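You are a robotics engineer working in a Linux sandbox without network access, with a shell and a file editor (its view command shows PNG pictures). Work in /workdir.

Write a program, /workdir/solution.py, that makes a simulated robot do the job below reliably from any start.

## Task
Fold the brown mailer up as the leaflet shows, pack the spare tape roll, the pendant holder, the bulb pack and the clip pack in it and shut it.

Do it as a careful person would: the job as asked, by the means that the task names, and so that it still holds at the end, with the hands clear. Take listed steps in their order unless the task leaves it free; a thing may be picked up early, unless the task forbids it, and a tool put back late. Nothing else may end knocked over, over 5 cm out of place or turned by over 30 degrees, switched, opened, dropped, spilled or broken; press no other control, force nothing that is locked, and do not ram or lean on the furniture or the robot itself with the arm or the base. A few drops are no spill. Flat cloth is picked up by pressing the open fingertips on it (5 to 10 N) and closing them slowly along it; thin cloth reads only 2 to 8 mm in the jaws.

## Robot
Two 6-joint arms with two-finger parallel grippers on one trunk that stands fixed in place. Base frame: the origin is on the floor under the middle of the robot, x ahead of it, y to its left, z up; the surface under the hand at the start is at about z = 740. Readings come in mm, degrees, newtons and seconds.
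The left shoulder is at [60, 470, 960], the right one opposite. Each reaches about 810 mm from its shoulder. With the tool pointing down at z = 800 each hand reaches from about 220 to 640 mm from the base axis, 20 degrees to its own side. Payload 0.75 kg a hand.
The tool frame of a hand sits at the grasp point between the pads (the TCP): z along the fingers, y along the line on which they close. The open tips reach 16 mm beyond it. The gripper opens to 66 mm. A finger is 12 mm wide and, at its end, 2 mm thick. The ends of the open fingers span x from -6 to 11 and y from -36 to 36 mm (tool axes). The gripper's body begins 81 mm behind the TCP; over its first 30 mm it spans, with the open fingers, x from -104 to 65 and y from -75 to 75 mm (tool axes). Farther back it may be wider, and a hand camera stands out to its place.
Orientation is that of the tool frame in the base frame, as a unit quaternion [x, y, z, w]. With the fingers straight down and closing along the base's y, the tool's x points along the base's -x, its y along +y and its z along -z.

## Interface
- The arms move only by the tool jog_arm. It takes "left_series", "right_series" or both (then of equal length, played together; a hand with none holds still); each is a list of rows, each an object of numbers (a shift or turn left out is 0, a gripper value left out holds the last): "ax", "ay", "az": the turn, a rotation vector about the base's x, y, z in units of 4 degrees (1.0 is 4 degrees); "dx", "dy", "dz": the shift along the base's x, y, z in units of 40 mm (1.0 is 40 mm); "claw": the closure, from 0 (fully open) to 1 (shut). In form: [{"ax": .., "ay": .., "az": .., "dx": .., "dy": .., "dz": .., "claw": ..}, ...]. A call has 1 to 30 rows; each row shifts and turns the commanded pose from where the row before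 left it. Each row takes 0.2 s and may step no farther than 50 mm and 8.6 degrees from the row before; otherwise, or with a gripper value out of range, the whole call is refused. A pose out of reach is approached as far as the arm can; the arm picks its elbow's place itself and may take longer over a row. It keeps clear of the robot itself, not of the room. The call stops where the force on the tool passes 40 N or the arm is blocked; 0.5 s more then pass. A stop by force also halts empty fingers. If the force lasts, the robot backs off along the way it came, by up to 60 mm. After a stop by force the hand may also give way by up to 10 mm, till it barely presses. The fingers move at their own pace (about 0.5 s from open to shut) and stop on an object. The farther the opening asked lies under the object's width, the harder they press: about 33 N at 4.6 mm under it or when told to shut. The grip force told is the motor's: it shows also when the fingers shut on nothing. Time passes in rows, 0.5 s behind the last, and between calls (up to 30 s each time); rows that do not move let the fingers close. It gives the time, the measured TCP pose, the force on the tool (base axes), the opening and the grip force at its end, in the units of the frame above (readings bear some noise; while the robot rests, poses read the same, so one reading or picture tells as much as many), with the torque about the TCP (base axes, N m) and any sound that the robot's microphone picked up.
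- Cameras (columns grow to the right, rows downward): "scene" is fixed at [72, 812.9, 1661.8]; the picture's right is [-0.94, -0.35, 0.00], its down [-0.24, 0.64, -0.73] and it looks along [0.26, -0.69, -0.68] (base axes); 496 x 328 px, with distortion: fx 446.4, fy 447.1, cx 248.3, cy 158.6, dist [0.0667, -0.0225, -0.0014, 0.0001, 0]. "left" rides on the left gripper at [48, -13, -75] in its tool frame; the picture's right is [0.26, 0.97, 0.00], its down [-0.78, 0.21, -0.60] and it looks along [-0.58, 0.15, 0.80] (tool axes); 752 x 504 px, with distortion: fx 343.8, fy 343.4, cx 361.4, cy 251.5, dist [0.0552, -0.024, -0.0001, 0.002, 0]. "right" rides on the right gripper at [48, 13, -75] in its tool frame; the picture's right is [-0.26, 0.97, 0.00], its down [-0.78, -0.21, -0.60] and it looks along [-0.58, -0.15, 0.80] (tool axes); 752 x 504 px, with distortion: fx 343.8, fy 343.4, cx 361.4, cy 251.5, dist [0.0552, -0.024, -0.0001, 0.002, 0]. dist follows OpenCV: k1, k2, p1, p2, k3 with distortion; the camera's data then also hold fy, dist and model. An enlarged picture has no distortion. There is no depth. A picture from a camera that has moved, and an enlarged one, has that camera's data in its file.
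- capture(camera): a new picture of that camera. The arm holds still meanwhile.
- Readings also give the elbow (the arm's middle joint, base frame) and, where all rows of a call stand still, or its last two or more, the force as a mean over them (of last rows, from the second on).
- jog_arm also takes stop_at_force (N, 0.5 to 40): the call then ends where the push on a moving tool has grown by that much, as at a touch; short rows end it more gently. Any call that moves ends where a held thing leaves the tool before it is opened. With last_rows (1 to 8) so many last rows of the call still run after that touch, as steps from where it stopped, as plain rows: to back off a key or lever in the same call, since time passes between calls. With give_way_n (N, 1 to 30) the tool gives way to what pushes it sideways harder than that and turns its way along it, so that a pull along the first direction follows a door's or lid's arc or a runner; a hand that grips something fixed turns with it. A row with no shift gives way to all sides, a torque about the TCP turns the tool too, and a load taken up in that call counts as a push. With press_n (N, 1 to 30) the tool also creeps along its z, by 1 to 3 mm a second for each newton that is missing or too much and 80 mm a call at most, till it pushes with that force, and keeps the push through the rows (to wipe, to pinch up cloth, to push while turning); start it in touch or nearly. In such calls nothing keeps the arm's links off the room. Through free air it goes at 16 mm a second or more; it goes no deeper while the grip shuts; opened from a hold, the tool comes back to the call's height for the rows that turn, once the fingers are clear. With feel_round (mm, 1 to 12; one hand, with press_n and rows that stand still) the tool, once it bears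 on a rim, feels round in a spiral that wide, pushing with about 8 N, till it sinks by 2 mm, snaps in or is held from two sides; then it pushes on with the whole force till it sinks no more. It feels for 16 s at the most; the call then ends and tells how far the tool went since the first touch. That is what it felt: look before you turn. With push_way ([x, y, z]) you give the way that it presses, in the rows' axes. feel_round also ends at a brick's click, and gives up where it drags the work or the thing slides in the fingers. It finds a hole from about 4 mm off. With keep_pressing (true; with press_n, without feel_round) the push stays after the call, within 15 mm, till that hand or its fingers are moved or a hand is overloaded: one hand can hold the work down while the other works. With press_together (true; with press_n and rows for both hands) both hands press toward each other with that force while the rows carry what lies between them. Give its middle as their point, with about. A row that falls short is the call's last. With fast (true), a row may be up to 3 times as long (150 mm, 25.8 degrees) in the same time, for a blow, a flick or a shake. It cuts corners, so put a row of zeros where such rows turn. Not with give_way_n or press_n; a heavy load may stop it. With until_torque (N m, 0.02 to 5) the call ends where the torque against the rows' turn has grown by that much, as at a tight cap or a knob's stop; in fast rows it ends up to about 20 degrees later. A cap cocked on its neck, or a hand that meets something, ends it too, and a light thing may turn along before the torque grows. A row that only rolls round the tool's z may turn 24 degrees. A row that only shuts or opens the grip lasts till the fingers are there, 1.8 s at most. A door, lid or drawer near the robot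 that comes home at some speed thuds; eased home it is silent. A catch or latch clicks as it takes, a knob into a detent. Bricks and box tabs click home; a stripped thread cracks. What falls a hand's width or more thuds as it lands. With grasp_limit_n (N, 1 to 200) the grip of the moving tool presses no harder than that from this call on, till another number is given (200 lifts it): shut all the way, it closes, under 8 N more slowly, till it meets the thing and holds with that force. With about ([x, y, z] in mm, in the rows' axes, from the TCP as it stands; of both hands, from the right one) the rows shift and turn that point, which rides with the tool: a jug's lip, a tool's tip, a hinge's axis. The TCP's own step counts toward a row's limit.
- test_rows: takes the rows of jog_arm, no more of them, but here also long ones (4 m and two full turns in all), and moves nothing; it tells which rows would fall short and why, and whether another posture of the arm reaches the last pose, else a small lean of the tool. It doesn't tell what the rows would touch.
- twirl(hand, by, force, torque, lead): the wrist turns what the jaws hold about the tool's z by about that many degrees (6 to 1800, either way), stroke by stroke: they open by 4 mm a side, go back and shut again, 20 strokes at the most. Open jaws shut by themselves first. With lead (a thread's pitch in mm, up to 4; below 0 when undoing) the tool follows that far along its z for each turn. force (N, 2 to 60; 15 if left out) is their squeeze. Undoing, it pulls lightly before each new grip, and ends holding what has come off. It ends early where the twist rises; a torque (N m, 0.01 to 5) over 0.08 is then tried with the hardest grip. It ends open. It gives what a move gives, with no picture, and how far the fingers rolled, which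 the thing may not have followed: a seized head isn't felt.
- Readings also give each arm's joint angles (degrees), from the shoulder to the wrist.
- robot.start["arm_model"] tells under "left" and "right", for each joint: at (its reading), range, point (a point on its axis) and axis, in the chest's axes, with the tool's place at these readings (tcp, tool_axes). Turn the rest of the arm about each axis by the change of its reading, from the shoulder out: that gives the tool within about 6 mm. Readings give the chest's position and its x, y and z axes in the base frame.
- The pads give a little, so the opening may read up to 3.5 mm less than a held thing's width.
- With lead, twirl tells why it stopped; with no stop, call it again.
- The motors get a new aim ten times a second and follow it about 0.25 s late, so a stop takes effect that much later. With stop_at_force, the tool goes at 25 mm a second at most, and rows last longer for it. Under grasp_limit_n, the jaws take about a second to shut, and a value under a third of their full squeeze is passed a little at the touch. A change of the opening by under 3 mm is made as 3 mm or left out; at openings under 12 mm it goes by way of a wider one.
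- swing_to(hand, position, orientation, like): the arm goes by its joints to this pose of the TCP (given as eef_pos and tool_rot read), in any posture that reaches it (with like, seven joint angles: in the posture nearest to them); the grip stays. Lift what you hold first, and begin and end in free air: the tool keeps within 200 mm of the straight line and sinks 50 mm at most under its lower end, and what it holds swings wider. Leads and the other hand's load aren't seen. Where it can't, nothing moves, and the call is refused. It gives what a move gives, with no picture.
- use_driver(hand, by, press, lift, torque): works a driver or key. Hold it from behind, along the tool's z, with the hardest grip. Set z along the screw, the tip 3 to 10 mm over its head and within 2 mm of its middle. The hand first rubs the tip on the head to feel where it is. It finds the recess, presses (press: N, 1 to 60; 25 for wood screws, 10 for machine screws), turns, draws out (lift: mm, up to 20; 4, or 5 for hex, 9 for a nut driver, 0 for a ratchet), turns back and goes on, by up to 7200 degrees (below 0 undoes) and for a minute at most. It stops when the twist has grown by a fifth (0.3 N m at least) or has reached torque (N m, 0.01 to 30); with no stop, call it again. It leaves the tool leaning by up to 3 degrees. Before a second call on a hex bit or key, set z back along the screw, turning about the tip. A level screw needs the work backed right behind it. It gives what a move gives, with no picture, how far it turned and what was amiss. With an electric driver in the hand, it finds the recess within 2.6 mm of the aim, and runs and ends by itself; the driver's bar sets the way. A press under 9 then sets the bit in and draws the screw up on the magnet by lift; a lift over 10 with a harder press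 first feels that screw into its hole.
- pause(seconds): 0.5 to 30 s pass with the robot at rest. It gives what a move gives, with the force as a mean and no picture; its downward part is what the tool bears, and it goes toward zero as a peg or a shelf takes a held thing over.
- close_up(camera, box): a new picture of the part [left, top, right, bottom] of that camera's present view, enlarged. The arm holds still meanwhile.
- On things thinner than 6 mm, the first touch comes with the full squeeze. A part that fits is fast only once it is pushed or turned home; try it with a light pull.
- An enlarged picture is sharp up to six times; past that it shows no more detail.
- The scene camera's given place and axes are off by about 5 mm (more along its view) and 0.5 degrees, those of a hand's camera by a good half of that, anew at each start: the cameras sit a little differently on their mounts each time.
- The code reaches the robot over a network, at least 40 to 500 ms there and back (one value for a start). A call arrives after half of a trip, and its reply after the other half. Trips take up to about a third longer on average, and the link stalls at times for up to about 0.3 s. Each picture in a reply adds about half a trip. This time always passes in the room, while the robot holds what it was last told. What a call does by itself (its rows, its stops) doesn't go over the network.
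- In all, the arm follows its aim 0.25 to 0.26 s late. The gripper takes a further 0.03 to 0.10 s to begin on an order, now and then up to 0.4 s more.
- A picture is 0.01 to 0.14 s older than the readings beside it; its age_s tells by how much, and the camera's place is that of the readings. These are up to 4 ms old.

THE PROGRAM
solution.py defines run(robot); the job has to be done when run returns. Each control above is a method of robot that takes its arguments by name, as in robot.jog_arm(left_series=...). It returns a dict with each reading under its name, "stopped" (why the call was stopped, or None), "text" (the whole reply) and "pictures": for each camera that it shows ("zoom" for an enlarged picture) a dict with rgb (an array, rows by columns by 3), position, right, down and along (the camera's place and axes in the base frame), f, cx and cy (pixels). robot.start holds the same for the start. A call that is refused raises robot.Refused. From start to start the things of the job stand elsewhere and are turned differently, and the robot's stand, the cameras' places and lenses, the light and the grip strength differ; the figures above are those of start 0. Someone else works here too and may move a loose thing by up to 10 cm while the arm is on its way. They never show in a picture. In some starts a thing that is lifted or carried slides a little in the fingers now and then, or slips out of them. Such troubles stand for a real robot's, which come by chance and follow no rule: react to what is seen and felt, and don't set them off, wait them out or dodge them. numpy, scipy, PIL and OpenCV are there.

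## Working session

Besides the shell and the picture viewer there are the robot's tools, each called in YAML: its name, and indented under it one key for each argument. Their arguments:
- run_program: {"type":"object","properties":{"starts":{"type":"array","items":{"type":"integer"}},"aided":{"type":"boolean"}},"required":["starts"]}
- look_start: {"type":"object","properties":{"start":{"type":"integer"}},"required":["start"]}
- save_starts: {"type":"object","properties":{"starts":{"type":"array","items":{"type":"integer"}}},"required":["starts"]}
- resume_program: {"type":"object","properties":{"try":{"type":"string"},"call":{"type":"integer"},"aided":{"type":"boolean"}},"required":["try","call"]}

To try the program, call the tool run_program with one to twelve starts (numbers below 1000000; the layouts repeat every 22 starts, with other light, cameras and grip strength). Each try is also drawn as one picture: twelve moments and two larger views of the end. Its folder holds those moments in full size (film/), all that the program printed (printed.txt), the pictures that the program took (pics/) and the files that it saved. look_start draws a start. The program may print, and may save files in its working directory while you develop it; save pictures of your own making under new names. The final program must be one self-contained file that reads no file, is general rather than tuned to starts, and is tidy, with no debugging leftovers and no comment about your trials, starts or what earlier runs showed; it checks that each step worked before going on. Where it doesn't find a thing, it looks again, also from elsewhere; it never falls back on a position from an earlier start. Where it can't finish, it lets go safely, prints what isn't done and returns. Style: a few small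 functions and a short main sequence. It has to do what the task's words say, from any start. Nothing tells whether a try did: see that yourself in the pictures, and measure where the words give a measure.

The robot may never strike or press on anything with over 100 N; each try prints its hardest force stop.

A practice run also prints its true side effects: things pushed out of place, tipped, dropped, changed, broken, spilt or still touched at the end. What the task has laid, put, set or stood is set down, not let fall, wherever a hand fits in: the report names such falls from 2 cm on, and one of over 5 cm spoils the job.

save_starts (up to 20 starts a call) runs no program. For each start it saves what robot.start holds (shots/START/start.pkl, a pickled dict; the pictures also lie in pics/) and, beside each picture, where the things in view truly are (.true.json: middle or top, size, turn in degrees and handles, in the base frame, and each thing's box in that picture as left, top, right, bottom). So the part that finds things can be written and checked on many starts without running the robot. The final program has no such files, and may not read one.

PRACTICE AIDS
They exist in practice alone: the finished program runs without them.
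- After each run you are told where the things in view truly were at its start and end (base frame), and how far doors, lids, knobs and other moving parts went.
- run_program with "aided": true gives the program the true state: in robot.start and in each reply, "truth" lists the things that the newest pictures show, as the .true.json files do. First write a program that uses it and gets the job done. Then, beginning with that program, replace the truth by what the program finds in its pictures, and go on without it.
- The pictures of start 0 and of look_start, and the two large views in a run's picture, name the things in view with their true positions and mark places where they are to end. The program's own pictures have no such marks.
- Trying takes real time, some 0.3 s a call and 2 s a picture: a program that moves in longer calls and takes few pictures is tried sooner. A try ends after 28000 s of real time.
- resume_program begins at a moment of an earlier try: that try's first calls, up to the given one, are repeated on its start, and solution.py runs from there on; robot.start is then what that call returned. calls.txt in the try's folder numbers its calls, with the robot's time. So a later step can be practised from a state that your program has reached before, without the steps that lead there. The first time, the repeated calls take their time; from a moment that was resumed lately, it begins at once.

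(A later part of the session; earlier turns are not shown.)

run_program:
  starts: [0,4,5,8,9,2]
  aided: true

```text
start 0: the program ran to its end; ended at 1673 s after 1083 calls; force stops 1, the hardest at 40 N; side effects: none; picture: runs/064_start0/film.png
truly, at the start (base frame, mm): brown mailer middle [358.0, -53.0, 741.0], turned -112.0 degrees; spare tape roll middle [296.0, 263.0, 748.0], turned 49.0 degrees; brown mailer inside top [362.0, -55.0, 743.0], turned -112.0 degrees; pendant holder middle [480.0, 215.0, 756.0], turned -91.0 degrees; bulb pack middle [312.0, -340.0, 755.0], turned -80.0 degrees; clip pack middle [409.0, -285.0, 751.0], turned -117.0 degrees; brown mailer left front ear middle [323.0, 85.0, 741.0], turned to -0.0 degrees (shut 90.0, open 0.0); brown mailer right outer wall middle [313.0, -167.0, 741.0], turned to -0.0 degrees (shut 90.0, open 0.0); brown mailer right wall top middle [301.0, -197.0, 741.0], turned to 0.0 degrees (shut 90.0, open 0.0); brown mailer left outer wall middle [404.0, 61.0, 741.0], turned to -0.0 degrees (shut 90.0, open 0.0); brown mailer left wall top middle [416.0, 91.0, 741.0], turned to 0.0 degrees (shut 90.0, open 0.0); brown mailer right inner wall middle [289.0, -227.0, 741.0], turned to 0.0 degrees (shut 90.0, open 0.0); brown mailer right back ear middle [394.0, -191.0, 741.0], turned to 0.0 degrees (shut 90.0, open 0.0); brown mailer left inner wall middle [428.0, 120.0, 741.0], turned to 0.0 degrees (shut 90.0, open 0.0); brown mailer front wall middle [279.0, -22.0, 741.0], turned to 0.0 degrees (shut 90.0, open 0.0); brown mailer back wall middle [438.0, -85.0, 741.0], turned to -0.0 degrees (shut 90.0, open 0.0)
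truly, at the end (base frame, mm): brown mailer right wall top middle [374.0, -89.0, 799.0], turned to 92.3 degrees (shut 90.0, open 0.0); brown mailer left wall top middle [373.0, 91.0, 800.0], turned to 86.7 degrees (shut 90.0, open 0.0); brown mailer right outer wall middle [374.0, -93.0, 771.0], turned to 89.5 degrees (shut 90.0, open 0.0); brown mailer left outer wall middle [373.0, 94.0, 771.0], turned to 89.5 degrees (shut 90.0, open 0.0); brown mailer right inner wall middle [374.0, -86.0, 771.0], turned to 87.0 degrees (shut 90.0, open 0.0); brown mailer left inner wall middle [373.0, 87.0, 771.0], turned to 92.6 degrees (shut 90.0, open 0.0); brown mailer left lid wing middle [374.0, 83.0, 776.0], turned to 88.9 degrees (shut 90.0, open 0.0)
truly, parts that move: brown mailer left front ear turns from 90 (shut) to 0 (open) degrees: -0 at the start, -76.6 to 148 on the way, 89.5 at the end; brown mailer right outer wall turns from 90 (shut) to 0 (open) degrees: -0 at the start, -3.3 to 90.4 on the way, 89.5 at the end; brown mailer right wall top turns from 90 (shut) to 0 (open) degrees: 0 at the start, -4.1 to 99.2 on the way, 92.3 at the end; brown mailer left outer wall turns from 90 (shut) to 0 (open) degrees: -0 at the start, -0.1 to 90.5 on the way, 89.5 at the end; brown mailer left wall top turns from 90 (shut) to 0 (open) degrees: 0 at the start, -0.5 to 94.8 on the way, 86.7 at the end; brown mailer right inner wall turns from 90 (shut) to 0 (open) degrees: 0 at the start, 0 to 107 on the way, 87 at the end; brown mailer right back ear turns from 90 (shut) to 0 (open) degrees: 0 at the start, -45.1 to 167.6 on the way, 89.5 at the end; brown mailer left inner wall turns from 90 (shut) to 0 (open) degrees: 0 at the start, 0 to 110.1 on the way, 92.6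 at the end
1083 The mailer is folded, packed and shut.

start 4: the program ran to its end; ended at 1265 s after 886 calls; force stops 0; side effects: none; picture: runs/064_start4/film.png
truly, at the start (base frame, mm): brown mailer middle [377.0, -142.0, 741.0], turned -85.0 degrees; spare tape roll middle [355.0, 234.0, 748.0], turned 52.0 degrees; brown mailer inside top [381.0, -141.0, 743.0], turned -85.0 degrees; pendant holder middle [450.0, 220.0, 756.0], turned -118.0 degrees; bulb pack middle [259.0, -378.0, 755.0], turned -94.0 degrees; clip pack middle [486.0, -414.0, 751.0], turned -62.0 degrees; brown mailer left inner wall middle [362.0, 45.0, 741.0], turned to 0.0 degrees (shut 90.0, open 0.0); brown mailer left wall top middle [364.0, 13.0, 741.0], turned to 0.0 degrees (shut 90.0, open 0.0); brown mailer left outer wall middle [367.0, -19.0, 741.0], turned to -0.0 degrees (shut 90.0, open 0.0); brown mailer left front ear middle [284.0, -34.0, 741.0], turned to -0.0 degrees (shut 90.0, open 0.0); brown mailer left back ear middle [451.0, -20.0, 741.0], turned to 0.0 degrees (shut 90.0, open 0.0); brown mailer right inner wall middle [392.0, -328.0, 741.0], turned to 0.0 degrees (shut 90.0, open 0.0); brown mailer left lid wing middle [538.0, -25.0, 741.0], turned to 0.0 degrees (shut 90.0, open 0.0); brown mailer front wall middle [292.0, -148.0, 741.0], turned to 0.0 degrees (shut 90.0, open 0.0); brown mailer right wall top middle [389.0, -296.0, 741.0], turned to 0.0 degrees (shut 90.0, open 0.0); brown mailer back wall middle [462.0, -135.0, 741.0], turned to -0.0 degrees (shut 90.0, open 0.0)
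truly, at the end (base frame, mm): brown mailer middle [375.0, -3.0, 741.0], turned -90.0 degrees; spare tape roll middle [348.0, 278.0, 748.0], turned 20.0 degrees; brown mailer inside top [379.0, -3.0, 743.0], turned -90.0 degrees; pendant holder middle [484.0, 478.0, 756.0], turned -118.0 degrees; bulb pack middle [370.0, -477.0, 755.0], turned 180.0 degrees; clip pack middle [488.0, -477.0, 751.0], turned 0.0 degrees; brown mailer right lid wing middle [432.0, -106.0, 855.0], turned to 0.0 degrees (shut 90.0, open 0.0); brown mailer left lid wing middle [432.0, 100.0, 855.0], turned to 1.1 degrees (shut 90.0, open 0.0); brown mailer right wall top middle [374.0, -93.0, 799.0], turned to 93.5 degrees (shut 90.0, open 0.0); brown mailer left wall top middle [375.0, 87.0, 800.0], turned to 82.0 degrees (shut 90.0, open 0.0); brown mailer right outer wall middle [374.0, -96.0, 771.0], turned to 89.5 degrees (shut 90.0, open 0.0); brown mailer right inner wall middle [374.0, -89.0, 771.0], turned to 85.8 degrees (shut 90.0, open 0.0); brown mailer left outer wall middle [375.0, 91.0, 771.0], turned to 89.6 degrees (shut 90.0, open 0.0); brown mailer right back ear middle [406.0, -93.0, 769.0], turned to 89.5 degrees (shut 90.0, open 0.0); brown mailer left inner wall middle [375.0, 83.0, 772.0], turned to 97.2 degrees (shut 90.0, open 0.0); brown mailer tuck flap middle [433.0, -3.0, 935.0], turned to -0.0 degrees (shut 90.0, open 0.0)
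truly, parts that move: brown mailer left inner wall turns from 90 (shut) to 0 (open) degrees: 0 at the start, 0 to 109.7 on the way, 97.2 at the end; brown mailer left wall top turns from 90 (shut) to 0 (open) degrees: 0 at the start, 0 to 98.6 on the way, 82 at the end; brown mailer left outer wall turns from 90 (shut) to 0 (open) degrees: -0 at the start, -0.2 to 90.4 on the way, 89.6 at the end; brown mailer left front ear turns from 90 (shut) to 0 (open) degrees: -0 at the start, -76.1 to 162 on the way, 89.5 at the end; brown mailer left back ear turns from 90 (shut) to 0 (open) degrees: 0 at the start, -78.8 to 164.8 on the way, 89.5 at the end; brown mailer right inner wall turns from 90 (shut) to 0 (open) degrees: 0 at the start, 0 to 109.4 on the way, 85.8 at the end; brown mailer left lid wing turns from 90 (shut) to 0 (open) degrees: 0 at the start, 0 to 1.4 on the way, 1.1 at the end; brown mailer front wall turns from 90 (shut) to 0 (open) degrees: 0 at the start, 0 to 161.9 on the way, 89.3 at the end
880 Not done: moving the tape roll.

start 5: the program ran to its end; ended at 321 s after 243 calls; force stops 0; side effects: none; picture: runs/064_start5/film.png
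truly, at the start (base frame, mm): brown mailer middle [331.0, -2.0, 741.0], turned -116.0 degrees; spare tape roll middle [445.0, 275.0, 748.0], turned 79.0 degrees; brown mailer inside top [335.0, -4.0, 743.0], turned -116.0 degrees; pendant holder middle [525.0, 221.0, 756.0], turned -121.0 degrees; bulb pack middle [325.0, -324.0, 755.0], turned -93.0 degrees; clip pack middle [391.0, -355.0, 751.0], turned -75.0 degrees; brown mailer left front ear middle [305.0, 138.0, 741.0], turned to -0.0 degrees (shut 90.0, open 0.0); brown mailer left outer wall middle [384.0, 108.0, 741.0], turned to -0.0 degrees (shut 90.0, open 0.0); brown mailer left wall top middle [398.0, 137.0, 741.0], turned to 0.0 degrees (shut 90.0, open 0.0); brown mailer left inner wall middle [412.0, 166.0, 741.0], turned to 0.0 degrees (shut 90.0, open 0.0); brown mailer front wall middle [254.0, 35.0, 741.0], turned to 0.0 degrees (shut 90.0, open 0.0); brown mailer left back ear middle [457.0, 64.0, 741.0], turned to 0.0 degrees (shut 90.0, open 0.0); brown mailer right back ear middle [357.0, -142.0, 741.0], turned to 0.0 degrees (shut 90.0, open 0.0); brown mailer right lid wing middle [440.0, -169.0, 741.0], turned to 0.0 degrees (shut 90.0, open 0.0); brown mailer right inner wall middle [250.0, -171.0, 741.0], turned to 0.0 degrees (shut 90.0, open 0.0); brown mailer back wall middle [408.0, -40.0, 741.0], turned to -0.0 degrees (shut 90.0, open 0.0)
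truly, at the end (base frame, mm): brown mailer middle [331.0, -2.0, 741.0], turned -116.0 degrees; spare tape roll middle [360.0, 482.0, 748.0], turned 113.0 degrees; brown mailer inside top [335.0, -4.0, 743.0], turned -116.0 degrees; pendant holder middle [475.0, 482.0, 756.0], turned -121.0 degrees; bulb pack middle [368.0, -476.0, 755.0], turned -179.0 degrees; clip pack middle [485.0, -475.0, 751.0], turned 1.0 degrees; brown mailer right inner wall middle [250.0, -171.0, 741.0], turned to 0.0 degrees (shut 90.0, open 0.0); brown mailer left inner wall middle [412.0, 166.0, 741.0], turned to 0.0 degrees (shut 90.0, open 0.0); brown mailer right lid wing middle [440.0, -169.0, 741.0], turned to 0.0 degrees (shut 90.0, open 0.0); brown mailer right back ear middle [357.0, -142.0, 741.0], turned to 0.0 degrees (shut 90.0, open 0.0); brown mailer right wall top middle [264.0, -142.0, 741.0], turned to 0.0 degrees (shut 90.0, open 0.0); brown mailer left front ear middle [305.0, 138.0, 741.0], turned to -0.0 degrees (shut 90.0, open 0.0); brown mailer left wall top middle [398.0, 137.0, 741.0], turned to 0.0 degrees (shut 90.0, open 0.0); brown mailer right outer wall middle [278.0, -113.0, 741.0], turned to -0.0 degrees (shut 90.0, open 0.0); brown mailer left outer wall middle [384.0, 108.0, 741.0], turned to -0.0 degrees (shut 90.0, open 0.0)
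truly, parts that move: brown mailer left front ear turns from 90 (shut) to 0 (open) degrees: -0 at the start, -0 to -0 on the way, -0 at the end; brown mailer left outer wall turns from 90 (shut) to 0 (open) degrees: -0 at the start, -0 to -0 on the way, -0 at the end; brown mailer left wall top turns from 90 (shut) to 0 (open) degrees: 0 at the start, 0 to 0 on the way, 0 at the end; brown mailer left inner wall turns from 90 (shut) to 0 (open) degrees: 0 at the start, 0 to 0 on the way, 0 at the end; brown mailer front wall turns from 90 (shut) to 0 (open) degrees: 0 at the start, 0 to 0 on the way, 0 at the end; brown mailer left back ear turns from 90 (shut) to 0 (open) degrees: 0 at the start, 0 to 0 on the way, 0 at the end; brown mailer right back ear turns from 90 (shut) to 0 (open) degrees: 0 at the start, 0 to 0 on the way, 0 at the end; brown mailer right lid wing turns from 90 (shut) to 0 (open) degrees: 0 at the start, 0 to 0 on the way, 0 at the end
237 Not done: sliding the mailer into place.

start 8: the program ran to its end; ended at 324 s after 224 calls; force stops 0; side effects: none; picture: runs/064_start8/film.png
truly, at the start (base frame, mm): brown mailer middle [358.0, -41.0, 741.0], turned -124.0 degrees; spare tape roll middle [303.0, 340.0, 748.0], turned 47.0 degrees; brown mailer inside top [361.0, -43.0, 743.0], turned -124.0 degrees; pendant holder middle [512.0, 288.0, 756.0], turned -108.0 degrees; bulb pack middle [329.0, -311.0, 755.0], turned -111.0 degrees; clip pack middle [406.0, -312.0, 751.0], turned -90.0 degrees; brown mailer left front ear middle [352.0, 101.0, 741.0], turned to -0.0 degrees (shut 90.0, open 0.0); brown mailer left inner wall middle [462.0, 114.0, 741.0], turned to 0.0 degrees (shut 90.0, open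 0.0); brown mailer left wall top middle [444.0, 88.0, 741.0], turned to 0.0 degrees (shut 90.0, open 0.0); brown mailer right outer wall middle [290.0, -143.0, 741.0], turned to -0.0 degrees (shut 90.0, open 0.0); brown mailer right wall top middle [272.0, -170.0, 741.0], turned to 0.0 degrees (shut 90.0, open 0.0); brown mailer left outer wall middle [426.0, 61.0, 741.0], turned to -0.0 degrees (shut 90.0, open 0.0); brown mailer right back ear middle [364.0, -183.0, 741.0], turned to 0.0 degrees (shut 90.0, open 0.0); brown mailer right inner wall middle [255.0, -196.0, 741.0], turned to 0.0 degrees (shut 90.0, open 0.0); brown mailer right front ear middle [224.0, -90.0, 741.0], turned to -0.0 degrees (shut 90.0, open 0.0); brown mailer back wall middle [429.0, -89.0, 741.0], turned to -0.0 degrees (shut 90.0, open 0.0)
truly, at the end (base frame, mm): brown mailer middle [358.0, -41.0, 741.0], turned -124.0 degrees; spare tape roll middle [360.0, 482.0, 748.0], turned 46.0 degrees; brown mailer inside top [361.0, -43.0, 743.0], turned -124.0 degrees; pendant holder middle [474.0, 484.0, 756.0], turned -109.0 degrees; bulb pack middle [371.0, -478.0, 755.0], turned -179.0 degrees; clip pack middle [486.0, -477.0, 751.0], turned -179.0 degrees; brown mailer right lid wing middle [443.0, -221.0, 741.0], turned to 0.0 degrees (shut 90.0, open 0.0); brown mailer right back ear middle [364.0, -183.0, 741.0], turned to 0.0 degrees (shut 90.0, open 0.0); brown mailer right outer wall middle [290.0, -143.0, 741.0], turned to -0.0 degrees (shut 90.0, open 0.0); brown mailer left front ear middle [352.0, 101.0, 741.0], turned to -0.0 degrees (shut 90.0, open 0.0); brown mailer lid middle [499.0, -135.0, 741.0], turned to -0.0 degrees (shut 90.0, open 0.0); brown mailer tuck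 flap middle [566.0, -180.0, 741.0], turned to -0.0 degrees (shut 90.0, open 0.0); brown mailer left inner wall middle [462.0, 114.0, 741.0], turned to 0.0 degrees (shut 90.0, open 0.0); brown mailer back wall middle [429.0, -89.0, 741.0], turned to -0.0 degrees (shut 90.0, open 0.0); brown mailer right front ear middle [224.0, -90.0, 741.0], turned to -0.0 degrees (shut 90.0, open 0.0)
truly, parts that move: brown mailer left front ear turns from 90 (shut) to 0 (open) degrees: -0 at the start, -0 to -0 on the way, -0 at the end; brown mailer left inner wall turns from 90 (shut) to 0 (open) degrees: 0 at the start, 0 to 0 on the way, 0 at the end; brown mailer left wall top turns from 90 (shut) to 0 (open) degrees: 0 at the start, 0 to 0 on the way, 0 at the end; brown mailer right outer wall turns from 90 (shut) to 0 (open) degrees: -0 at the start, -0 to -0 on the way, -0 at the end; brown mailer right wall top turns from 90 (shut) to 0 (open) degrees: 0 at the start, 0 to 0 on the way, 0 at the end; brown mailer left outer wall turns from 90 (shut) to 0 (open) degrees: -0 at the start, -0 to -0 on the way, -0 at the end; brown mailer right back ear turns from 90 (shut) to 0 (open) degrees: 0 at the start, 0 to 0 on the way, 0 at the end; brown mailer right inner wall turns from 90 (shut) to 0 (open) degrees: 0 at the start, 0 to 0 on the way, 0 at the end
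218 Not done: sliding the mailer into place.

start 9: the program ran to its end; ended at 1922 s after 1017 calls; force stops 1, the hardest at 56 N; side effects: none; picture: runs/064_start9/film.png
truly, at the start (base frame, mm): brown mailer middle [353.0, -7.0, 741.0], turned -67.0 degrees; spare tape roll middle [281.0, 275.0, 748.0], turned 51.0 degrees; brown mailer inside top [357.0, -5.0, 743.0], turned -67.0 degrees; pendant holder middle [553.0, 310.0, 756.0], turned -114.0 degrees; bulb pack middle [392.0, -300.0, 755.0], turned -95.0 degrees; clip pack middle [468.0, -333.0, 751.0], turned -51.0 degrees; brown mailer right inner wall middle [426.0, -179.0, 741.0], turned to 0.0 degrees (shut 90.0, open 0.0); brown mailer right wall top middle [413.0, -149.0, 741.0], turned to 0.0 degrees (shut 90.0, open 0.0); brown mailer right front ear middle [320.0, -145.0, 741.0], turned to -0.0 degrees (shut 90.0, open 0.0); brown mailer right outer wall middle [401.0, -120.0, 741.0], turned to -0.0 degrees (shut 90.0, open 0.0); brown mailer left outer wall middle [305.0, 106.0, 741.0], turned to -0.0 degrees (shut 90.0, open 0.0); brown mailer left wall top middle [293.0, 136.0, 741.0], turned to 0.0 degrees (shut 90.0, open 0.0); brown mailer left back ear middle [386.0, 132.0, 741.0], turned to 0.0 degrees (shut 90.0, open 0.0); brown mailer left inner wall middle [280.0, 165.0, 741.0], turned to 0.0 degrees (shut 90.0, open 0.0); brown mailer left front ear middle [231.0, 66.0, 741.0], turned to -0.0 degrees (shut 90.0, open 0.0); brown mailer right back ear middle [475.0, -80.0, 741.0], turned to 0.0 degrees (shut 90.0, open 0.0)
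truly, at the end (base frame, mm): brown mailer middle [366.0, -10.0, 741.0], turned -95.0 degrees; spare tape roll middle [392.0, 17.0, 751.0], turned -15.0 degrees; brown mailer inside top [370.0, -10.0, 743.0], turned -95.0 degrees; pendant holder middle [393.0, -51.0, 759.0], turned -177.0 degrees; bulb pack middle [346.0, 25.0, 758.0], turned -95.0 degrees; clip pack middle [344.0, -38.0, 754.0], turned 85.0 degrees; brown mailer right lid wing middle [413.0, -117.0, 855.0], turned to -0.1 degrees (shut 90.0, open 0.0); brown mailer left lid wing middle [411.0, 79.0, 855.0], turned to 60.7 degrees (shut 90.0, open 0.0); brown mailer right wall top middle [358.0, -100.0, 799.0], turned to 93.7 degrees (shut 90.0, open 0.0); brown mailer right outer wall middle [358.0, -103.0, 771.0], turned to 89.5 degrees (shut 90.0, open 0.0); brown mailer left wall top middle [374.0, 80.0, 800.0], turned to 87.7 degrees (shut 90.0, open 0.0); brown mailer right back ear middle [390.0, -102.0, 769.0], turned to 89.5 degrees (shut 90.0, open 0.0); brown mailer right inner wall middle [358.0, -96.0, 771.0], turned to 85.6 degrees (shut 90.0, open 0.0); brown mailer left outer wall middle [374.0, 83.0, 771.0], turned to 89.5 degrees (shut 90.0, open 0.0); brown mailer left inner wall middle [373.0, 76.0, 771.0], turned to 91.6 degrees (shut 90.0, open 0.0); brown mailer tuck flap middle [421.0, -14.0, 935.0], turned to -0.7 degrees (shut 90.0, open 0.0)
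truly, parts that move: brown mailer right inner wall turns from 90 (shut) to 0 (open) degrees: 0 at the start, 0 to 109.6 on the way, 85.6 at the end; brown mailer right wall top turns from 90 (shut) to 0 (open) degrees: 0 at the start, -4 to 98.9 on the way, 93.7 at the end; brown mailer right front ear turns from 90 (shut) to 0 (open) degrees: -0 at the start, -44.4 to 156.7 on the way, 89.5 at the end; brown mailer right outer wall turns from 90 (shut) to 0 (open) degrees: -0 at the start, -1.4 to 90.4 on the way, 89.5 at the end; brown mailer left outer wall turns from 90 (shut) to 0 (open) degrees: -0 at the start, -0.4 to 93.7 on the way, 89.5 at the end; brown mailer left wall top turns from 90 (shut) to 0 (open) degrees: 0 at the start, -0.2 to 97.4 on the way, 87.7 at the end; brown mailer left back ear turns from 90 (shut) to 0 (open) degrees: 0 at the start, -78.8 to 170.7 on the way, 89.5 at the end; brown mailer left inner wall turns from 90 (shut) to 0 (open) degrees: 0 at the start, 0 to 122.7 on the way, 91.6 at the end
1011 Not done: folding a flap of the lid.

start 2: the program ran to its end; ended at 334 s after 243 calls; force stops 0; side effects: none; picture: runs/064_start2/film.png
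truly, at the start (base frame, mm): brown mailer middle [385.0, -14.0, 741.0], turned -120.0 degrees; spare tape roll middle [342.0, 218.0, 748.0], turned 58.0 degrees; brown mailer inside top [389.0, -16.0, 743.0], turned -120.0 degrees; pendant holder middle [467.0, 252.0, 756.0], turned -96.0 degrees; bulb pack middle [346.0, -307.0, 755.0], turned -50.0 degrees; clip pack middle [467.0, -321.0, 751.0], turned -92.0 degrees; brown mailer right back ear middle [400.0, -155.0, 741.0], turned to 0.0 degrees (shut 90.0, open 0.0); brown mailer right wall top middle [308.0, -148.0, 741.0], turned to 0.0 degrees (shut 90.0, open 0.0); brown mailer right outer wall middle [324.0, -120.0, 741.0], turned to -0.0 degrees (shut 90.0, open 0.0); brown mailer right inner wall middle [292.0, -175.0, 741.0], turned to 0.0 degrees (shut 90.0, open 0.0); brown mailer right lid wing middle [481.0, -189.0, 741.0], turned to 0.0 degrees (shut 90.0, open 0.0); brown mailer back wall middle [460.0, -57.0, 741.0], turned to -0.0 degrees (shut 90.0, open 0.0); brown mailer left front ear middle [370.0, 128.0, 741.0], turned to -0.0 degrees (shut 90.0, open 0.0); brown mailer right front ear middle [255.0, -71.0, 741.0], turned to -0.0 degrees (shut 90.0, open 0.0); brown mailer front wall middle [312.0, 29.0, 741.0], turned to 0.0 degrees (shut 90.0, open 0.0); brown mailer lid middle [532.0, -99.0, 741.0], turned to -0.0 degrees (shut 90.0, open 0.0)
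truly, at the end (base frame, mm): brown mailer middle [358.0, -1.0, 742.0], turned -96.0 degrees; brown mailer inside top [362.0, -1.0, 743.0], turned -96.0 degrees; pendant holder middle [484.0, 482.0, 756.0], turned -97.0 degrees; bulb pack middle [371.0, -480.0, 755.0], turned 0.0 degrees; clip pack middle [489.0, -479.0, 751.0], turned -180.0 degrees; brown mailer right inner wall middle [340.0, -187.0, 742.0], turned to -0.0 degrees (shut 90.0, open 0.0); brown mailer left inner wall middle [376.0, 185.0, 742.0], turned to -0.0 degrees (shut 90.0, open 0.0); brown mailer right wall top middle [343.0, -155.0, 742.0], turned to 0.1 degrees (shut 90.0, open 0.0); brown mailer left wall top middle [373.0, 153.0, 742.0], turned to 0.1 degrees (shut 90.0, open 0.0); brown mailer right outer wall middle [346.0, -123.0, 742.0], turned to -0.0 degrees (shut 90.0, open 0.0); brown mailer left outer wall middle [370.0, 121.0, 742.0], turned to -0.0 degrees (shut 90.0, open 0.0); brown mailer left front ear middle [285.0, 122.0, 742.0], turned to 0.0 degrees (shut 90.0, open 0.0); brown mailer right back ear middle [430.0, -123.0, 742.0], turned to 0.0 degrees (shut 90.0, open 0.0); brown mailer right front ear middle [263.0, -107.0, 742.0], turned to 0.0 degrees (shut 90.0, open 0.0); brown mailer left back ear middle [453.0, 105.0, 742.0], turned to 0.0 degrees (shut 90.0, open 0.0)
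truly, parts that move: brown mailer right back ear turns from 90 (shut) to 0 (open) degrees: 0 at the start, 0 to 0 on the way, 0 at the end; brown mailer right wall top turns from 90 (shut) to 0 (open) degrees: 0 at the start, 0 to 0.1 on the way, 0.1 at the end; brown mailer right outer wall turns from 90 (shut) to 0 (open) degrees: -0 at the start, -0 to -0 on the way, -0 at the end; brown mailer right inner wall turns from 90 (shut) to 0 (open) degrees: 0 at the start, 0 to 0 on the way, -0 at the end; brown mailer right lid wing turns from 90 (shut) to 0 (open) degrees: 0 at the start, 0 to 0 on the way, 0 at the end; brown mailer back wall turns from 90 (shut) to 0 (open) degrees: -0 at the start, -0 to -0 on the way, -0 at the end; brown mailer left front ear turns from 90 (shut) to 0 (open) degrees: -0 at the start, -0 to -0 on the way, 0 at the end; brown mailer right front ear turns from 90 (shut) to 0 (open) degrees: -0 at the start, -0 to -0 on the way, 0 at the end
237 Not done: sliding the mailer into place.
```

```bash
cd /workdir; for s in 0 4 9 2; do date -r runs/064_start$s +%T; done; cat runs/064_start0/dev.txt | cut -c1-210
```

```text
20:03:30
19:54:30
20:04:27
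19:34:51
20 cal left True (8, np.float64(0.8371813055731907)) [-0.7  0.1 -0.3  2.5 -0.3 -1.8  4.7 -4.  -0.5 -0.4  0.5]
39 cal right True (9, np.float64(0.9266549446667425)) [ 0.6 -0.2  0.3 -2.2  1.7  3.  12.  -4.1 -0.1 -0.4 -0.1]
47 find_mailer 2 447 [355 -55 -22] e [-3.5 -2.1 -0.3]
51 item clip pack None e [409.0, -285.0, 751.0]
51 item tape roll None e [296.0, 263.0, 748.0]
51 item bulb pack None e [312.0, -340.0, 755.0]
51 item pendant holder None e [480.0, 215.0, 756.0]
55 item clip pack [ 406.1 -286.6   62.5] e [-2.9 -1.6 -0.5]
55 item tape roll None e [296.0, 263.0, 748.0]
55 item bulb pack [ 307.7 -341.2   99.9] e [-4.3 -1.2 -0.1]
55 item pendant holder None e [480.0, 215.0, 756.0]
59 item tape roll None e [296.0, 263.0, 748.0]
63 item tape roll None e [296.0, 263.0, 748.0]
67 item tape roll None e [296.0, 263.0, 748.0]
67 item pendant holder None e [480.0, 215.0, 756.0]
71 item tape roll None e [296.0, 263.0, 748.0]
71 item pendant holder None e [480.0, 215.0, 756.0]
75 item tape roll [293.7 261.6   8.3] e [-2.3 -1.4 -0. ]
75 item pendant holder [479.5 212.1  -3.4] e [-0.5 -2.9  0. ]
79 item tape roll [294.9 260.6   5.4] e [-1.1 -2.4 -0. ]
91 item pendant holder [478.7 212.9   2.6] e [-1.3 -2.1 -0. ]
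107 item bulb pack [ 307.6 -342.6  -80. ] e [-4.4 -2.6 -0. ]
120 item clip pack [ 406.2 -287.2   62.7] e [-2.8 -2.2 -0.3]
139 fold_tray 2 447 [355 -56 -22] e [-3.2 -2.7 -0.3]
158 centre 2 416 [358  -6  -5] e [-2.3 -2.2 -0.2]
177 centre 2 419 [357  -3  -4] e [-2.3 -2.  -0.2]
196 centre 2 420 [356  -2  -3] e [-2.4 -2.1 -0.3]
212 lift_flap 2 416 [360  -3  -1] e [-2.9 -2.  -0.2] innerL=4(11)
230 lift_flap 2 415 [363  -3  -3] e [-2.7 -2.  -0.3] innerL=4(11) innerR=4(11)
249 centre 2 414 [356   0  -1] e [-2.4 -2.1 -0.1] innerL=5(11) innerR=4(11)
268 lift_flap 2 422 [356  -5  -1] e [-2.8 -2.  -0.4] innerL=5(11) bearL=7 innerR=5(11)
302 turn 1 258 [360  -1   4] e [-3.7 -2.5 -0.4] back=71 innerL=6(11) bearL=-14(-12) innerR=-4(4) bearR=-2
334 fold_wall 2 505 [352   0   6] e [-2.  -2.4 -0.3] back=100 innerL=6(11) bearL=-46 innerR=1(9) bearR=-46
353 centre 2 545 [376   1   2] e [-2.5 -2.1 -0. ] innerL=6(11) innerR=1(9)
368 lift_flap 2 543 [379  -4   4] e [-2.7 -2.6 -0.3] innerL=6(11) fearL=10 innerR=1(9)
404 turn 1 272 [372  -2   1] e [-1.7 -3.9 -0. ] front=73 innerL=6(11) fearL=-8 fearR=-1
436 fold_wall 2 699 [377  -1  -1] e [-1.7 -2.4 -0.2] front=96 fearL=-43 innerR=1(9) fearR=-42
489 fold_ears 2 803 [378  -6  -3] e [-2.9 -2.3 -0.2] front=87 back=84 bearL=84 fearL=74 innerR=2(9)
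542 fold_ears 2 851 [384   2   1] e [-2.8 -1.9 -0.2] front=82 back=83 innerR=1(9) bearR=85 fearR=80
571 square_walls 2 730 [383   0   1] e [-2.1 -2.7 -0. ] front=90 back=92 innerR=2(9)
592 fold 1 286 [383  -1   2] e [-2.7 -3.2  0.1] front=81 outerL=32? topL=1 innerL=11
609   !heard ['latch_side:982', 'move:266'] click, click
632 fold_side 2 712 [383  -1   2] e [-2.1 -2.3 -0.3] front=87 back=89 outerL=89 topL=83(94) innerL=98(86) innerR=2(9)
657 fold 1 422 [383  -2   1] e [-1.9 -1.4 -0.5] topL=83(94) innerL=99(87) outerR=30? topR=1 innerR=11
674   !heard ['latch_side:982', 'move:266'] click, click
699 fold_side 2 850 [374  -2  11] e [-2.6 -2.2 -0.2] front=89 back=89 topL=82(92) innerL=99(88) outerR=89 topR=93 innerR=90(86)
719 place_tray 2 772 [375   0   0] e [-2.1 -2.5 -0.2] topL=82(90) innerL=99(89)
723 item tape roll [370.7 479.9   2.1] e [-0.3 -2.1 -0. ]
747 pack 2 761 [374   2   0] e [-2.5 -2.4 -0.1] topL=82(90) innerL=99(89)
751 item pendant holder [484.9 479.1   3. ] e [-1.1 -2.9 -0. ]
774 pack 2 770 [374   2   0] e [-1.9 -2.2 -0.2] topL=82(90) innerL=99(89) innerR=90(86)
778 item clip pack [ 483.  -479.9    0.1] e [-5.  -0.9  0.1]
804 pack 2 767 [374   1   0] e [-2.1 -2.6 -0.1] topL=82(90) innerL=99(89)
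808 item bulb pack [ 368.5 -478.2   -0.4] e [-4.5 -1.2 -0.4]
828 pack 2 785 [374   1   0] e [-1.8 -2.8 -0.2] topL=82(90) innerL=99(89) bearR=94(90)
859 crease 2 840 [377   0   0] e [-1.6 -2.7 -0.3] lid=3 tuck=57 topL=82(89) innerL=99(90) bearR=96(90) fearR=95(90)
881 crease 2 890 [378   1   0] e [-2.4 -2.1 -0.1] lid=-0 topL=81(88) innerL=100(92) innerR=91(86) bearR=96(90) fearR=96(90) wingR=88
905 crease 2 939 [380   4   0] e [-2.2 -1.9 -0.1] lid=0 topL=81(88) innerL=100(92) wingL=87 bearR=96(90) fearR=97(90)
922   !stopped ['shut:1462', 'close:1455', 'shut_lid:1110', 'move:266'] stopped in row 12 (right hand): the force on the tool passed its limit
922 shutting the lid: a move was stopped: stopped in row 12 (right hand): the force on the tool passed its limit at 40 N (the readings are from after the stop); the commanded pose is now the measured one
938 shut 2 865 [372   0   1] e [-1.8 -2.6 -0.3] lid=17 tuck=57 topL=80(88) innerL=101(92) bearR=96(90) fearR=98(90)
959 shutting the lid: the right arm was stopped: stopped (right hand): the held thing left the tool; the commanded pose is now the measured one
975 shut 2 588 [303  -7 -11] e [-3.8 -2.  -0.1] lid=13 tuck=61 topL=80(88) innerL=101(91) bearR=97(90) fearR=99(90)
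998 place_tray 2 912 [374   0   0] e [-2.9 -2.1 -0.1] topL=80(87) innerL=101(93) bearR=97(90) fearR=99(90)
1028 shut 2 692 [349 -20  -9] e [-2.4 -2.8  0. ] lid=21 tuck=79 topL=80(88) innerL=101(92) bearL=96(90) bearR=97(90) fearR=99(90)
1053 place_tray 2 782 [373  -1   0] e [-1.5 -2.2 -0. ] topL=80(87) innerL=101(93) bearR=97(90) fearR=99(90)
1083 shut 2 782 [372  -1   0] e [-1.7 -2.2 -0.2] lid=92 tuck=84(89) topL=80(87) innerL=101(93) bearR=97(90) fearR=99(90)
1083 The mailer is folded, packed and shut.
```

View /workdir/runs/064_start0/film.png

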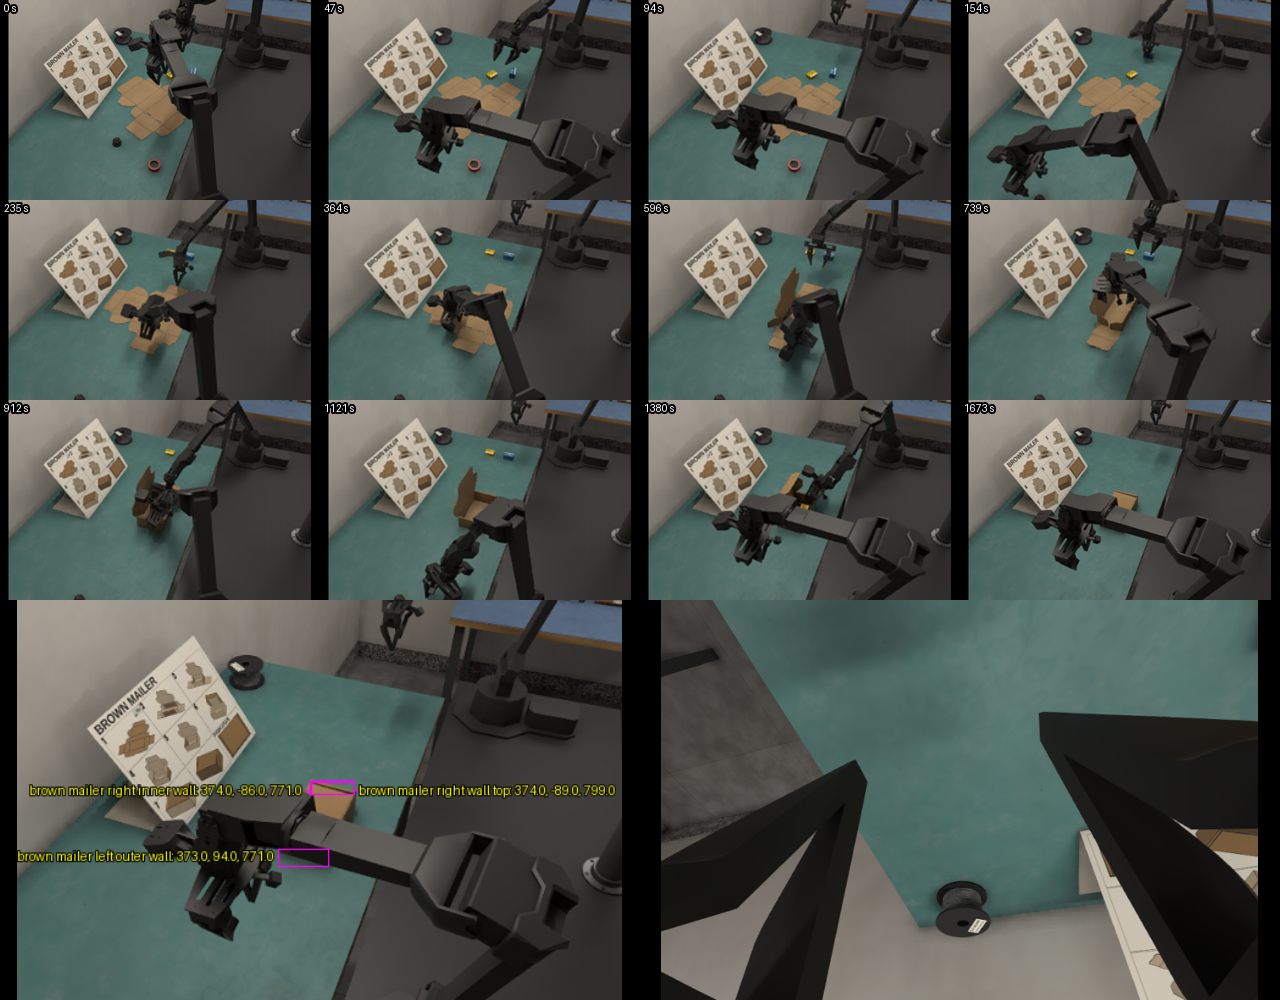

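```bash
cd /workdir
cat > dev/s.sh <<'E'
# sh dev/s.sh RUN START [from [to]]: condensed dev log
cd /workdir; awk -v a=${3:-0} -v b=${4:-99999} '$1>=a && $1<=b' runs/$1_start$2/dev.txt | grep -v "None e" | sed -e 's/the commanded pose is now.*//; s/(the readings are from.*//; s/np.float64//; s/ \(top\|inner\|bear\|fear\)[LR]=\([7-9][0-9]\|10[0-9]\)([89][0-9])//g; s/  */ /g' | cut -c1-170
E
for s in 5 8 2; do echo "== $s"; sh dev/s.sh 064 $s | grep -v " item " ; done; echo == 4; sh dev/s.sh 064 4 | grep -v " item \|heard"
```

```text
== 5
20 cal left True (8, (0.9075946906963207)) [ 0.8 0.4 -0.3 -1.6 -1.4 -0.3 -4.4 -0.2 0.8 -0.2 1. ]
37 cal right True (8, (0.8623751424035704)) [ 0.7 -0.1 -0.3 -3.6 -0.8 0.7 -9.4 2.7 -1.8 -0.9 -0.2]
45 find_mailer 2 393 [336 -6 -26] e [ 5.1 -3.8 -0.6]
137 fold_tray 2 388 [336 -7 -26] e [ 4.8 -4.2 -0.7]
141 sliding the mailer into place: a move was stopped: out of reach
157 centre 2 386 [337 -6 -26] e [ 5.4 -3.3 -0.5]
161 sliding the mailer into place: a move was stopped: out of reach
177 centre 2 385 [337 -6 -26] e [ 5.4 -3.4 -0.4]
181 sliding the mailer into place: a move was stopped: out of reach
197 centre 2 391 [337 -6 -26] e [ 5.5 -3.6 -0.5]
201 sliding the mailer into place: a move was stopped: out of reach
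217 centre 2 391 [337 -6 -26] e [ 5.5 -3.4 -0.5]
221 sliding the mailer into place: a move was stopped: out of reach
237 centre 2 392 [336 -6 -26] e [ 5. -3.7 -0.6]
237 Not done: sliding the mailer into place.
== 8
20 cal left True (8, (1.0224355932756772)) [ 0.8 -0.2 0.1 0.2 -1.1 0.3 1.1 8.4 -0.6 1.1 0.9]
39 cal right True (9, (0.8805075154310219)) [-0.6 -0.4 0.1 1.4 -0.6 2.1 -8.6 4.2 -0.7 -0.1 0.4]
47 find_mailer 2 457 [359 -44 -34] e [ 1. -2.8 -0.7]
118 fold_tray 2 468 [359 -43 -34] e [ 1.5 -2. -0.6]
122 sliding the mailer into place: a move was stopped: out of reach
138 centre 2 451 [359 -44 -34] e [ 1.2 -2.5 -0.6]
142 sliding the mailer into place: a move was stopped: out of reach
158 centre 2 458 [359 -43 -34] e [ 1.3 -2.3 -0.6]
162 sliding the mailer into place: a move was stopped: out of reach
178 centre 2 453 [359 -43 -34] e [ 1.3 -2.3 -0.6]
182 sliding the mailer into place: a move was stopped: out of reach
198 centre 2 459 [359 -44 -34] e [ 0.9 -3.1 -0.6]
202 sliding the mailer into place: a move was stopped: out of reach
218 centre 2 461 [359 -43 -34] e [ 1.4 -2. -0.6]
218 Not done: sliding the mailer into place.
== 2
20 cal left True (8, (0.8174040655347931)) [ 0.4 0.1 -0. -1. -2.3 -0.9 9.5 -13.9 -0.1 -1. 0.3]
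37 cal right True (8, (0.9599140944598642)) [ 0.2 0.1 -0.1 -1.7 1.7 0. 19.5 -9. -0.6 -1.2 -0.9]
45 find_mailer 2 501 [388 -15 -30] e [ 2.3 -1.8 -0.1]
141 fold_tray 2 486 [387 -16 -30] e [ 1.9 -2.1 -0.1]
145 sliding the mailer into place: a move was stopped: out of reach
161 centre 2 487 [387 -16 -30] e [ 1.9 -2.1 -0.1]
165 sliding the mailer into place: a move was stopped: out of reach
181 centre 2 487 [387 -16 -30] e [ 1.7 -2. -0.1]
185 sliding the mailer into place: a move was stopped: out of reach
201 centre 2 495 [387 -15 -30] e [ 2. -1.5 -0.1]
220 centre 2 430 [369 -6 -11] e [ 1.7 -1.7 -0.1]
237 centre 2 435 [360 -2 -6] e [ 2.1 -1.2 -0. ]
237 Not done: sliding the mailer into place.
== 4
20 cal left True (8, (1.063173714846326)) [-0.3 -0.5 0.1 1.4 2. -0.7 4.4 12.1 -2.8 0.8 1.7]
39 cal right True (9, (0.834878000882455)) [ 0.1 0.1 -0.3 -0.1 -0.3 1. -3.9 5.2 1.7 -0.2 0.8]
47 find_mailer 2 450 [ 374 -142 5] e [-2.6 -0.1 0.2]
141 fold_tray 2 448 [ 375 -142 5] e [-2.2 -0.1 0.3]
160 centre 2 433 [356 -12 -1] e [-2.3 0.3 0.1]
179 centre 2 427 [353 -3 0] e [-2.6 -0. 0.1]
198 lift_flap 2 418 [354 -2 1] e [-2.8 0.3 0.1] innerL=1(6)
216 lift_flap 2 430 [358 -1 0] e [-2.7 0. 0.3] innerL=1(6) innerR=2(8)
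235 centre 2 428 [353 -1 0] e [-2.2 0. 0.3] innerR=3(8)
254 lift_flap 2 423 [353 -2 0] e [-2.2 -0. 0. ] innerL=1(6) bearL=8 innerR=3(8)
291 turn 1 278 [354 1 2] e [-2.7 -0.3 0.4] back=70 innerL=1(6) bearL=-10 bearR=-1
323 fold_wall 2 486 [345 2 4] e [-1.9 0.6 0.1] back=100 bearL=-45 bearR=-44
342 centre 2 564 [377 1 1] e [-2.4 0.1 0.2]
359 lift_flap 2 529 [378 3 1] e [-2.5 0.9 0.1] fearL=12
398 turn 1 315 [369 6 -1] e [-1.3 0. 0.1] front=73 fearL=-6 innerR=-1(4) fearR=-5(-1)
430 fold_wall 2 732 [376 6 -3] e [-2.1 0.4 0.2] front=96 fearL=-41 innerR=0(7) fearR=-43
482 fold_ears 2 737 [381 -2 -8] e [-1.8 -0.1 0.2] front=83 back=86 bearL=83 fearL=81 innerR=1(7)
535 fold_ears 2 838 [392 7 1] e [-2.9 0.3 -0. ] front=79 back=84 innerR=1(7) bearR=87 fearR=86
564 square_walls 2 700 [391 7 1] e [-2.9 0.4 0.1] front=90 back=92 innerR=1(7)
587 fold 1 327 [392 5 2] e [-1.3 -0.1 0.1] front=83 outerL=33? topL=-2(1) innerL=11(8)
628 fold_side 2 799 [392 2 2] e [-2.6 0.5 0.1] front=87 back=88 outerL=89 innerR=1(7)
652 fold 1 427 [392 0 2] e [-3.2 -0.1 -0.3] outerR=33? topR=-0 innerR=11
693 fold_side 2 832 [388 -1 3] e [-2.4 -0.3 -0.1] front=89 back=89 outerR=89
718 place_tray 2 800 [372 -3 0] e [-2.4 -0. 0.1]
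728 a move was stopped: out of reach
767 the tape roll is not where it was
806 the tape roll is not where it was
845 the tape roll is not where it was
880 Not done: moving the tape roll.
```

```bash
cd /workdir && sh dev/s.sh 064 9 | grep -v " item "; sh dev/s.sh 064 4 700 | grep " item "
```

```text
20 cal left True (8, (0.7819967452765808)) [-0.7 0. -0.1 1.2 -1.6 -3.2 -8.2 9.3 -1.1 -0.4 -0.2]
37 cal right True (8, (0.6700919622626446)) [ 0.3 0.3 -0.2 -0.4 1.2 -2.4 4.5 5.9 1.4 0.4 1.1]
45 find_mailer 2 431 [355 -6 23] e [2.2 0.6 0.3]
140 fold_tray 2 435 [355 -6 23] e [2. 1.1 0.3]
159 centre 2 437 [358 -1 7] e [2.6 0.1 0.1]
178 centre 2 441 [355 1 5] e [2.4 0.8 0.3]
197 centre 2 436 [354 1 4] e [2.3 0.1 0.3]
216 centre 2 438 [354 1 3] e [2.2 0.1 0.3]
235 lift_flap 2 440 [356 0 4] e [ 2.3 -0.4 0.3] innerL=4(10)
253 lift_flap 2 436 [358 0 3] e [1.9 0.8 0.2] innerL=5(10) innerR=4(10)
271 centre 2 438 [355 1 2] e [ 2.6 0.8 -0.1] innerL=5(10) innerR=4(10)
290 lift_flap 2 440 [355 -2 2] e [2.4 0.5 0.2] bearL=8 innerR=5(10)
327 turn 1 296 [359 6 5] e [1.8 1. 0.2] back=72 bearL=-10 innerR=-2(4) bearR=-1
359 fold_wall 2 501 [350 5 7] e [ 2.4 -0. 0.1] back=100 bearL=-44 innerR=-2(8) bearR=-47
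377 centre 2 573 [375 0 2] e [ 2.1 0. -0.1] innerR=-1(8)
396 centre 2 579 [377 1 2] e [2.5 0.3 0.4] innerR=-1(8)
414 lift_flap 2 583 [377 0 2] e [2.2 0.3 0.1] fearL=13 innerR=-1(8)
446 turn 1 279 [362 6 -3] e [2.3 0.3 0. ] front=76 back=90 fearL=-9 topR=1(-4) innerR=-1(4) fearR=-2
478 fold_wall 2 768 [368 5 -5] e [ 2.5 -0.7 0.2] front=97 fearL=-43 innerR=-0(8) fearR=-44
531 fold_ears 2 699 [367 -2 -6] e [ 2. -0.3 0.2] front=90 back=87 bearL=87 fearL=71 wingL=2(48) innerR=-0(8)
584 fold_ears 2 814 [374 6 -2] e [2. 0.4 0.1] front=85 back=84 wingL=2(48) innerR=-0(9) bearR=86 fearR=79
608 square_walls 2 785 [373 5 -2] e [2.1 0.4 0.2] front=85 back=85 wingL=2(45) innerR=-0(9)
628 fold 1 322 [373 5 -2] e [1.9 0.4 0.1] front=81 back=80 outerL=32? topL=-2(1) innerL=15(11)
654 folding the left side: the tabs did not click
670 fold_side 2 749 [371 3 -4] e [1.9 0.3 0. ] front=82 back=81 outerL=50(53) topL=28(34) innerL=80(73) wingL=2(61) innerR=-0(9)
689 !stopped ['fold_side:1401', 'fold:1393', 'latch_side:982', 'move:266'] stopped in row 3 (left hand): the force on the tool passed its limit a
689 folding the left side: a move was stopped: stopped in row 3 (left hand): the force on the tool passed its limit at 56 N 
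705 fold_side 2 700 [366 1 -4] e [1.8 0.6 0.4] front=88 back=86 outerL=57 topL=73(70) innerL=36(41) wingL=2(61) innerR=-1(9)
731 !heard ['latch_side:982', 'move:266'] click, click
754 fold_side 2 809 [368 -1 -4] e [1.9 0.8 0.2] front=88 back=88 outerL=89 wingL=2(61) innerR=-0(9)
774 fold 1 402 [368 -3 -4] e [2. 0.5 0.2] wingL=2(61) outerR=33? topR=-2(0) innerR=12
791 !heard ['latch_side:982', 'move:266'] click, click
816 fold_side 2 817 [367 -3 -4] e [2.7 0.2 0.1] front=89 back=89 wingL=2(61) outerR=90
842 pack 2 875 [368 -3 -4] e [1.8 0.5 0.5] wingL=2(61)
871 pack 2 867 [368 -3 -4] e [1.6 0.4 0.6] wingL=2(61)
900 pack 2 881 [368 -3 -5] e [2. 0.3 0.5] wingL=2(61)
926 pack 2 861 [369 -3 -5] e [2.6 0.2 0.4] wingL=2(61)
941 folding a flap of the lid: the right hand cannot reach [386. -56. 912.]
956 crease 2 841 [368 -5 -4] e [2. 0.4 0.5] lid=1 tuck=-1 wingL=2(61)
968 folding a flap of the lid: the right hand cannot reach [385. -58. 912.]
983 crease 2 849 [368 -8 -5] e [1.9 0.3 0.3] lid=1 tuck=-2 wingL=2(61)
996 folding a flap of the lid: the right hand cannot reach [384. -61. 912.]
1011 crease 2 860 [368 -9 -5] e [2.3 0.7 0.3] lid=2 tuck=-2 wingL=3(61)
1011 Not done: folding a flap of the lid.
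722 item tape roll [367.7 479.8 9.2] e [-2.3 1.8 -0. ]
763 item tape roll [346.2 278.5 -5. ] e [-1.8 0.5 -0. ]
802 item tape roll [346.9 278.6 6.2] e [-1.1 0.6 -0. ]
841 item tape roll [346.9 278.2 6.2] e [-1.1 0.2 -0. ]
880 item tape roll [346.8 279.1 -4.9] e [-1.2 1.1 -0. ]
```

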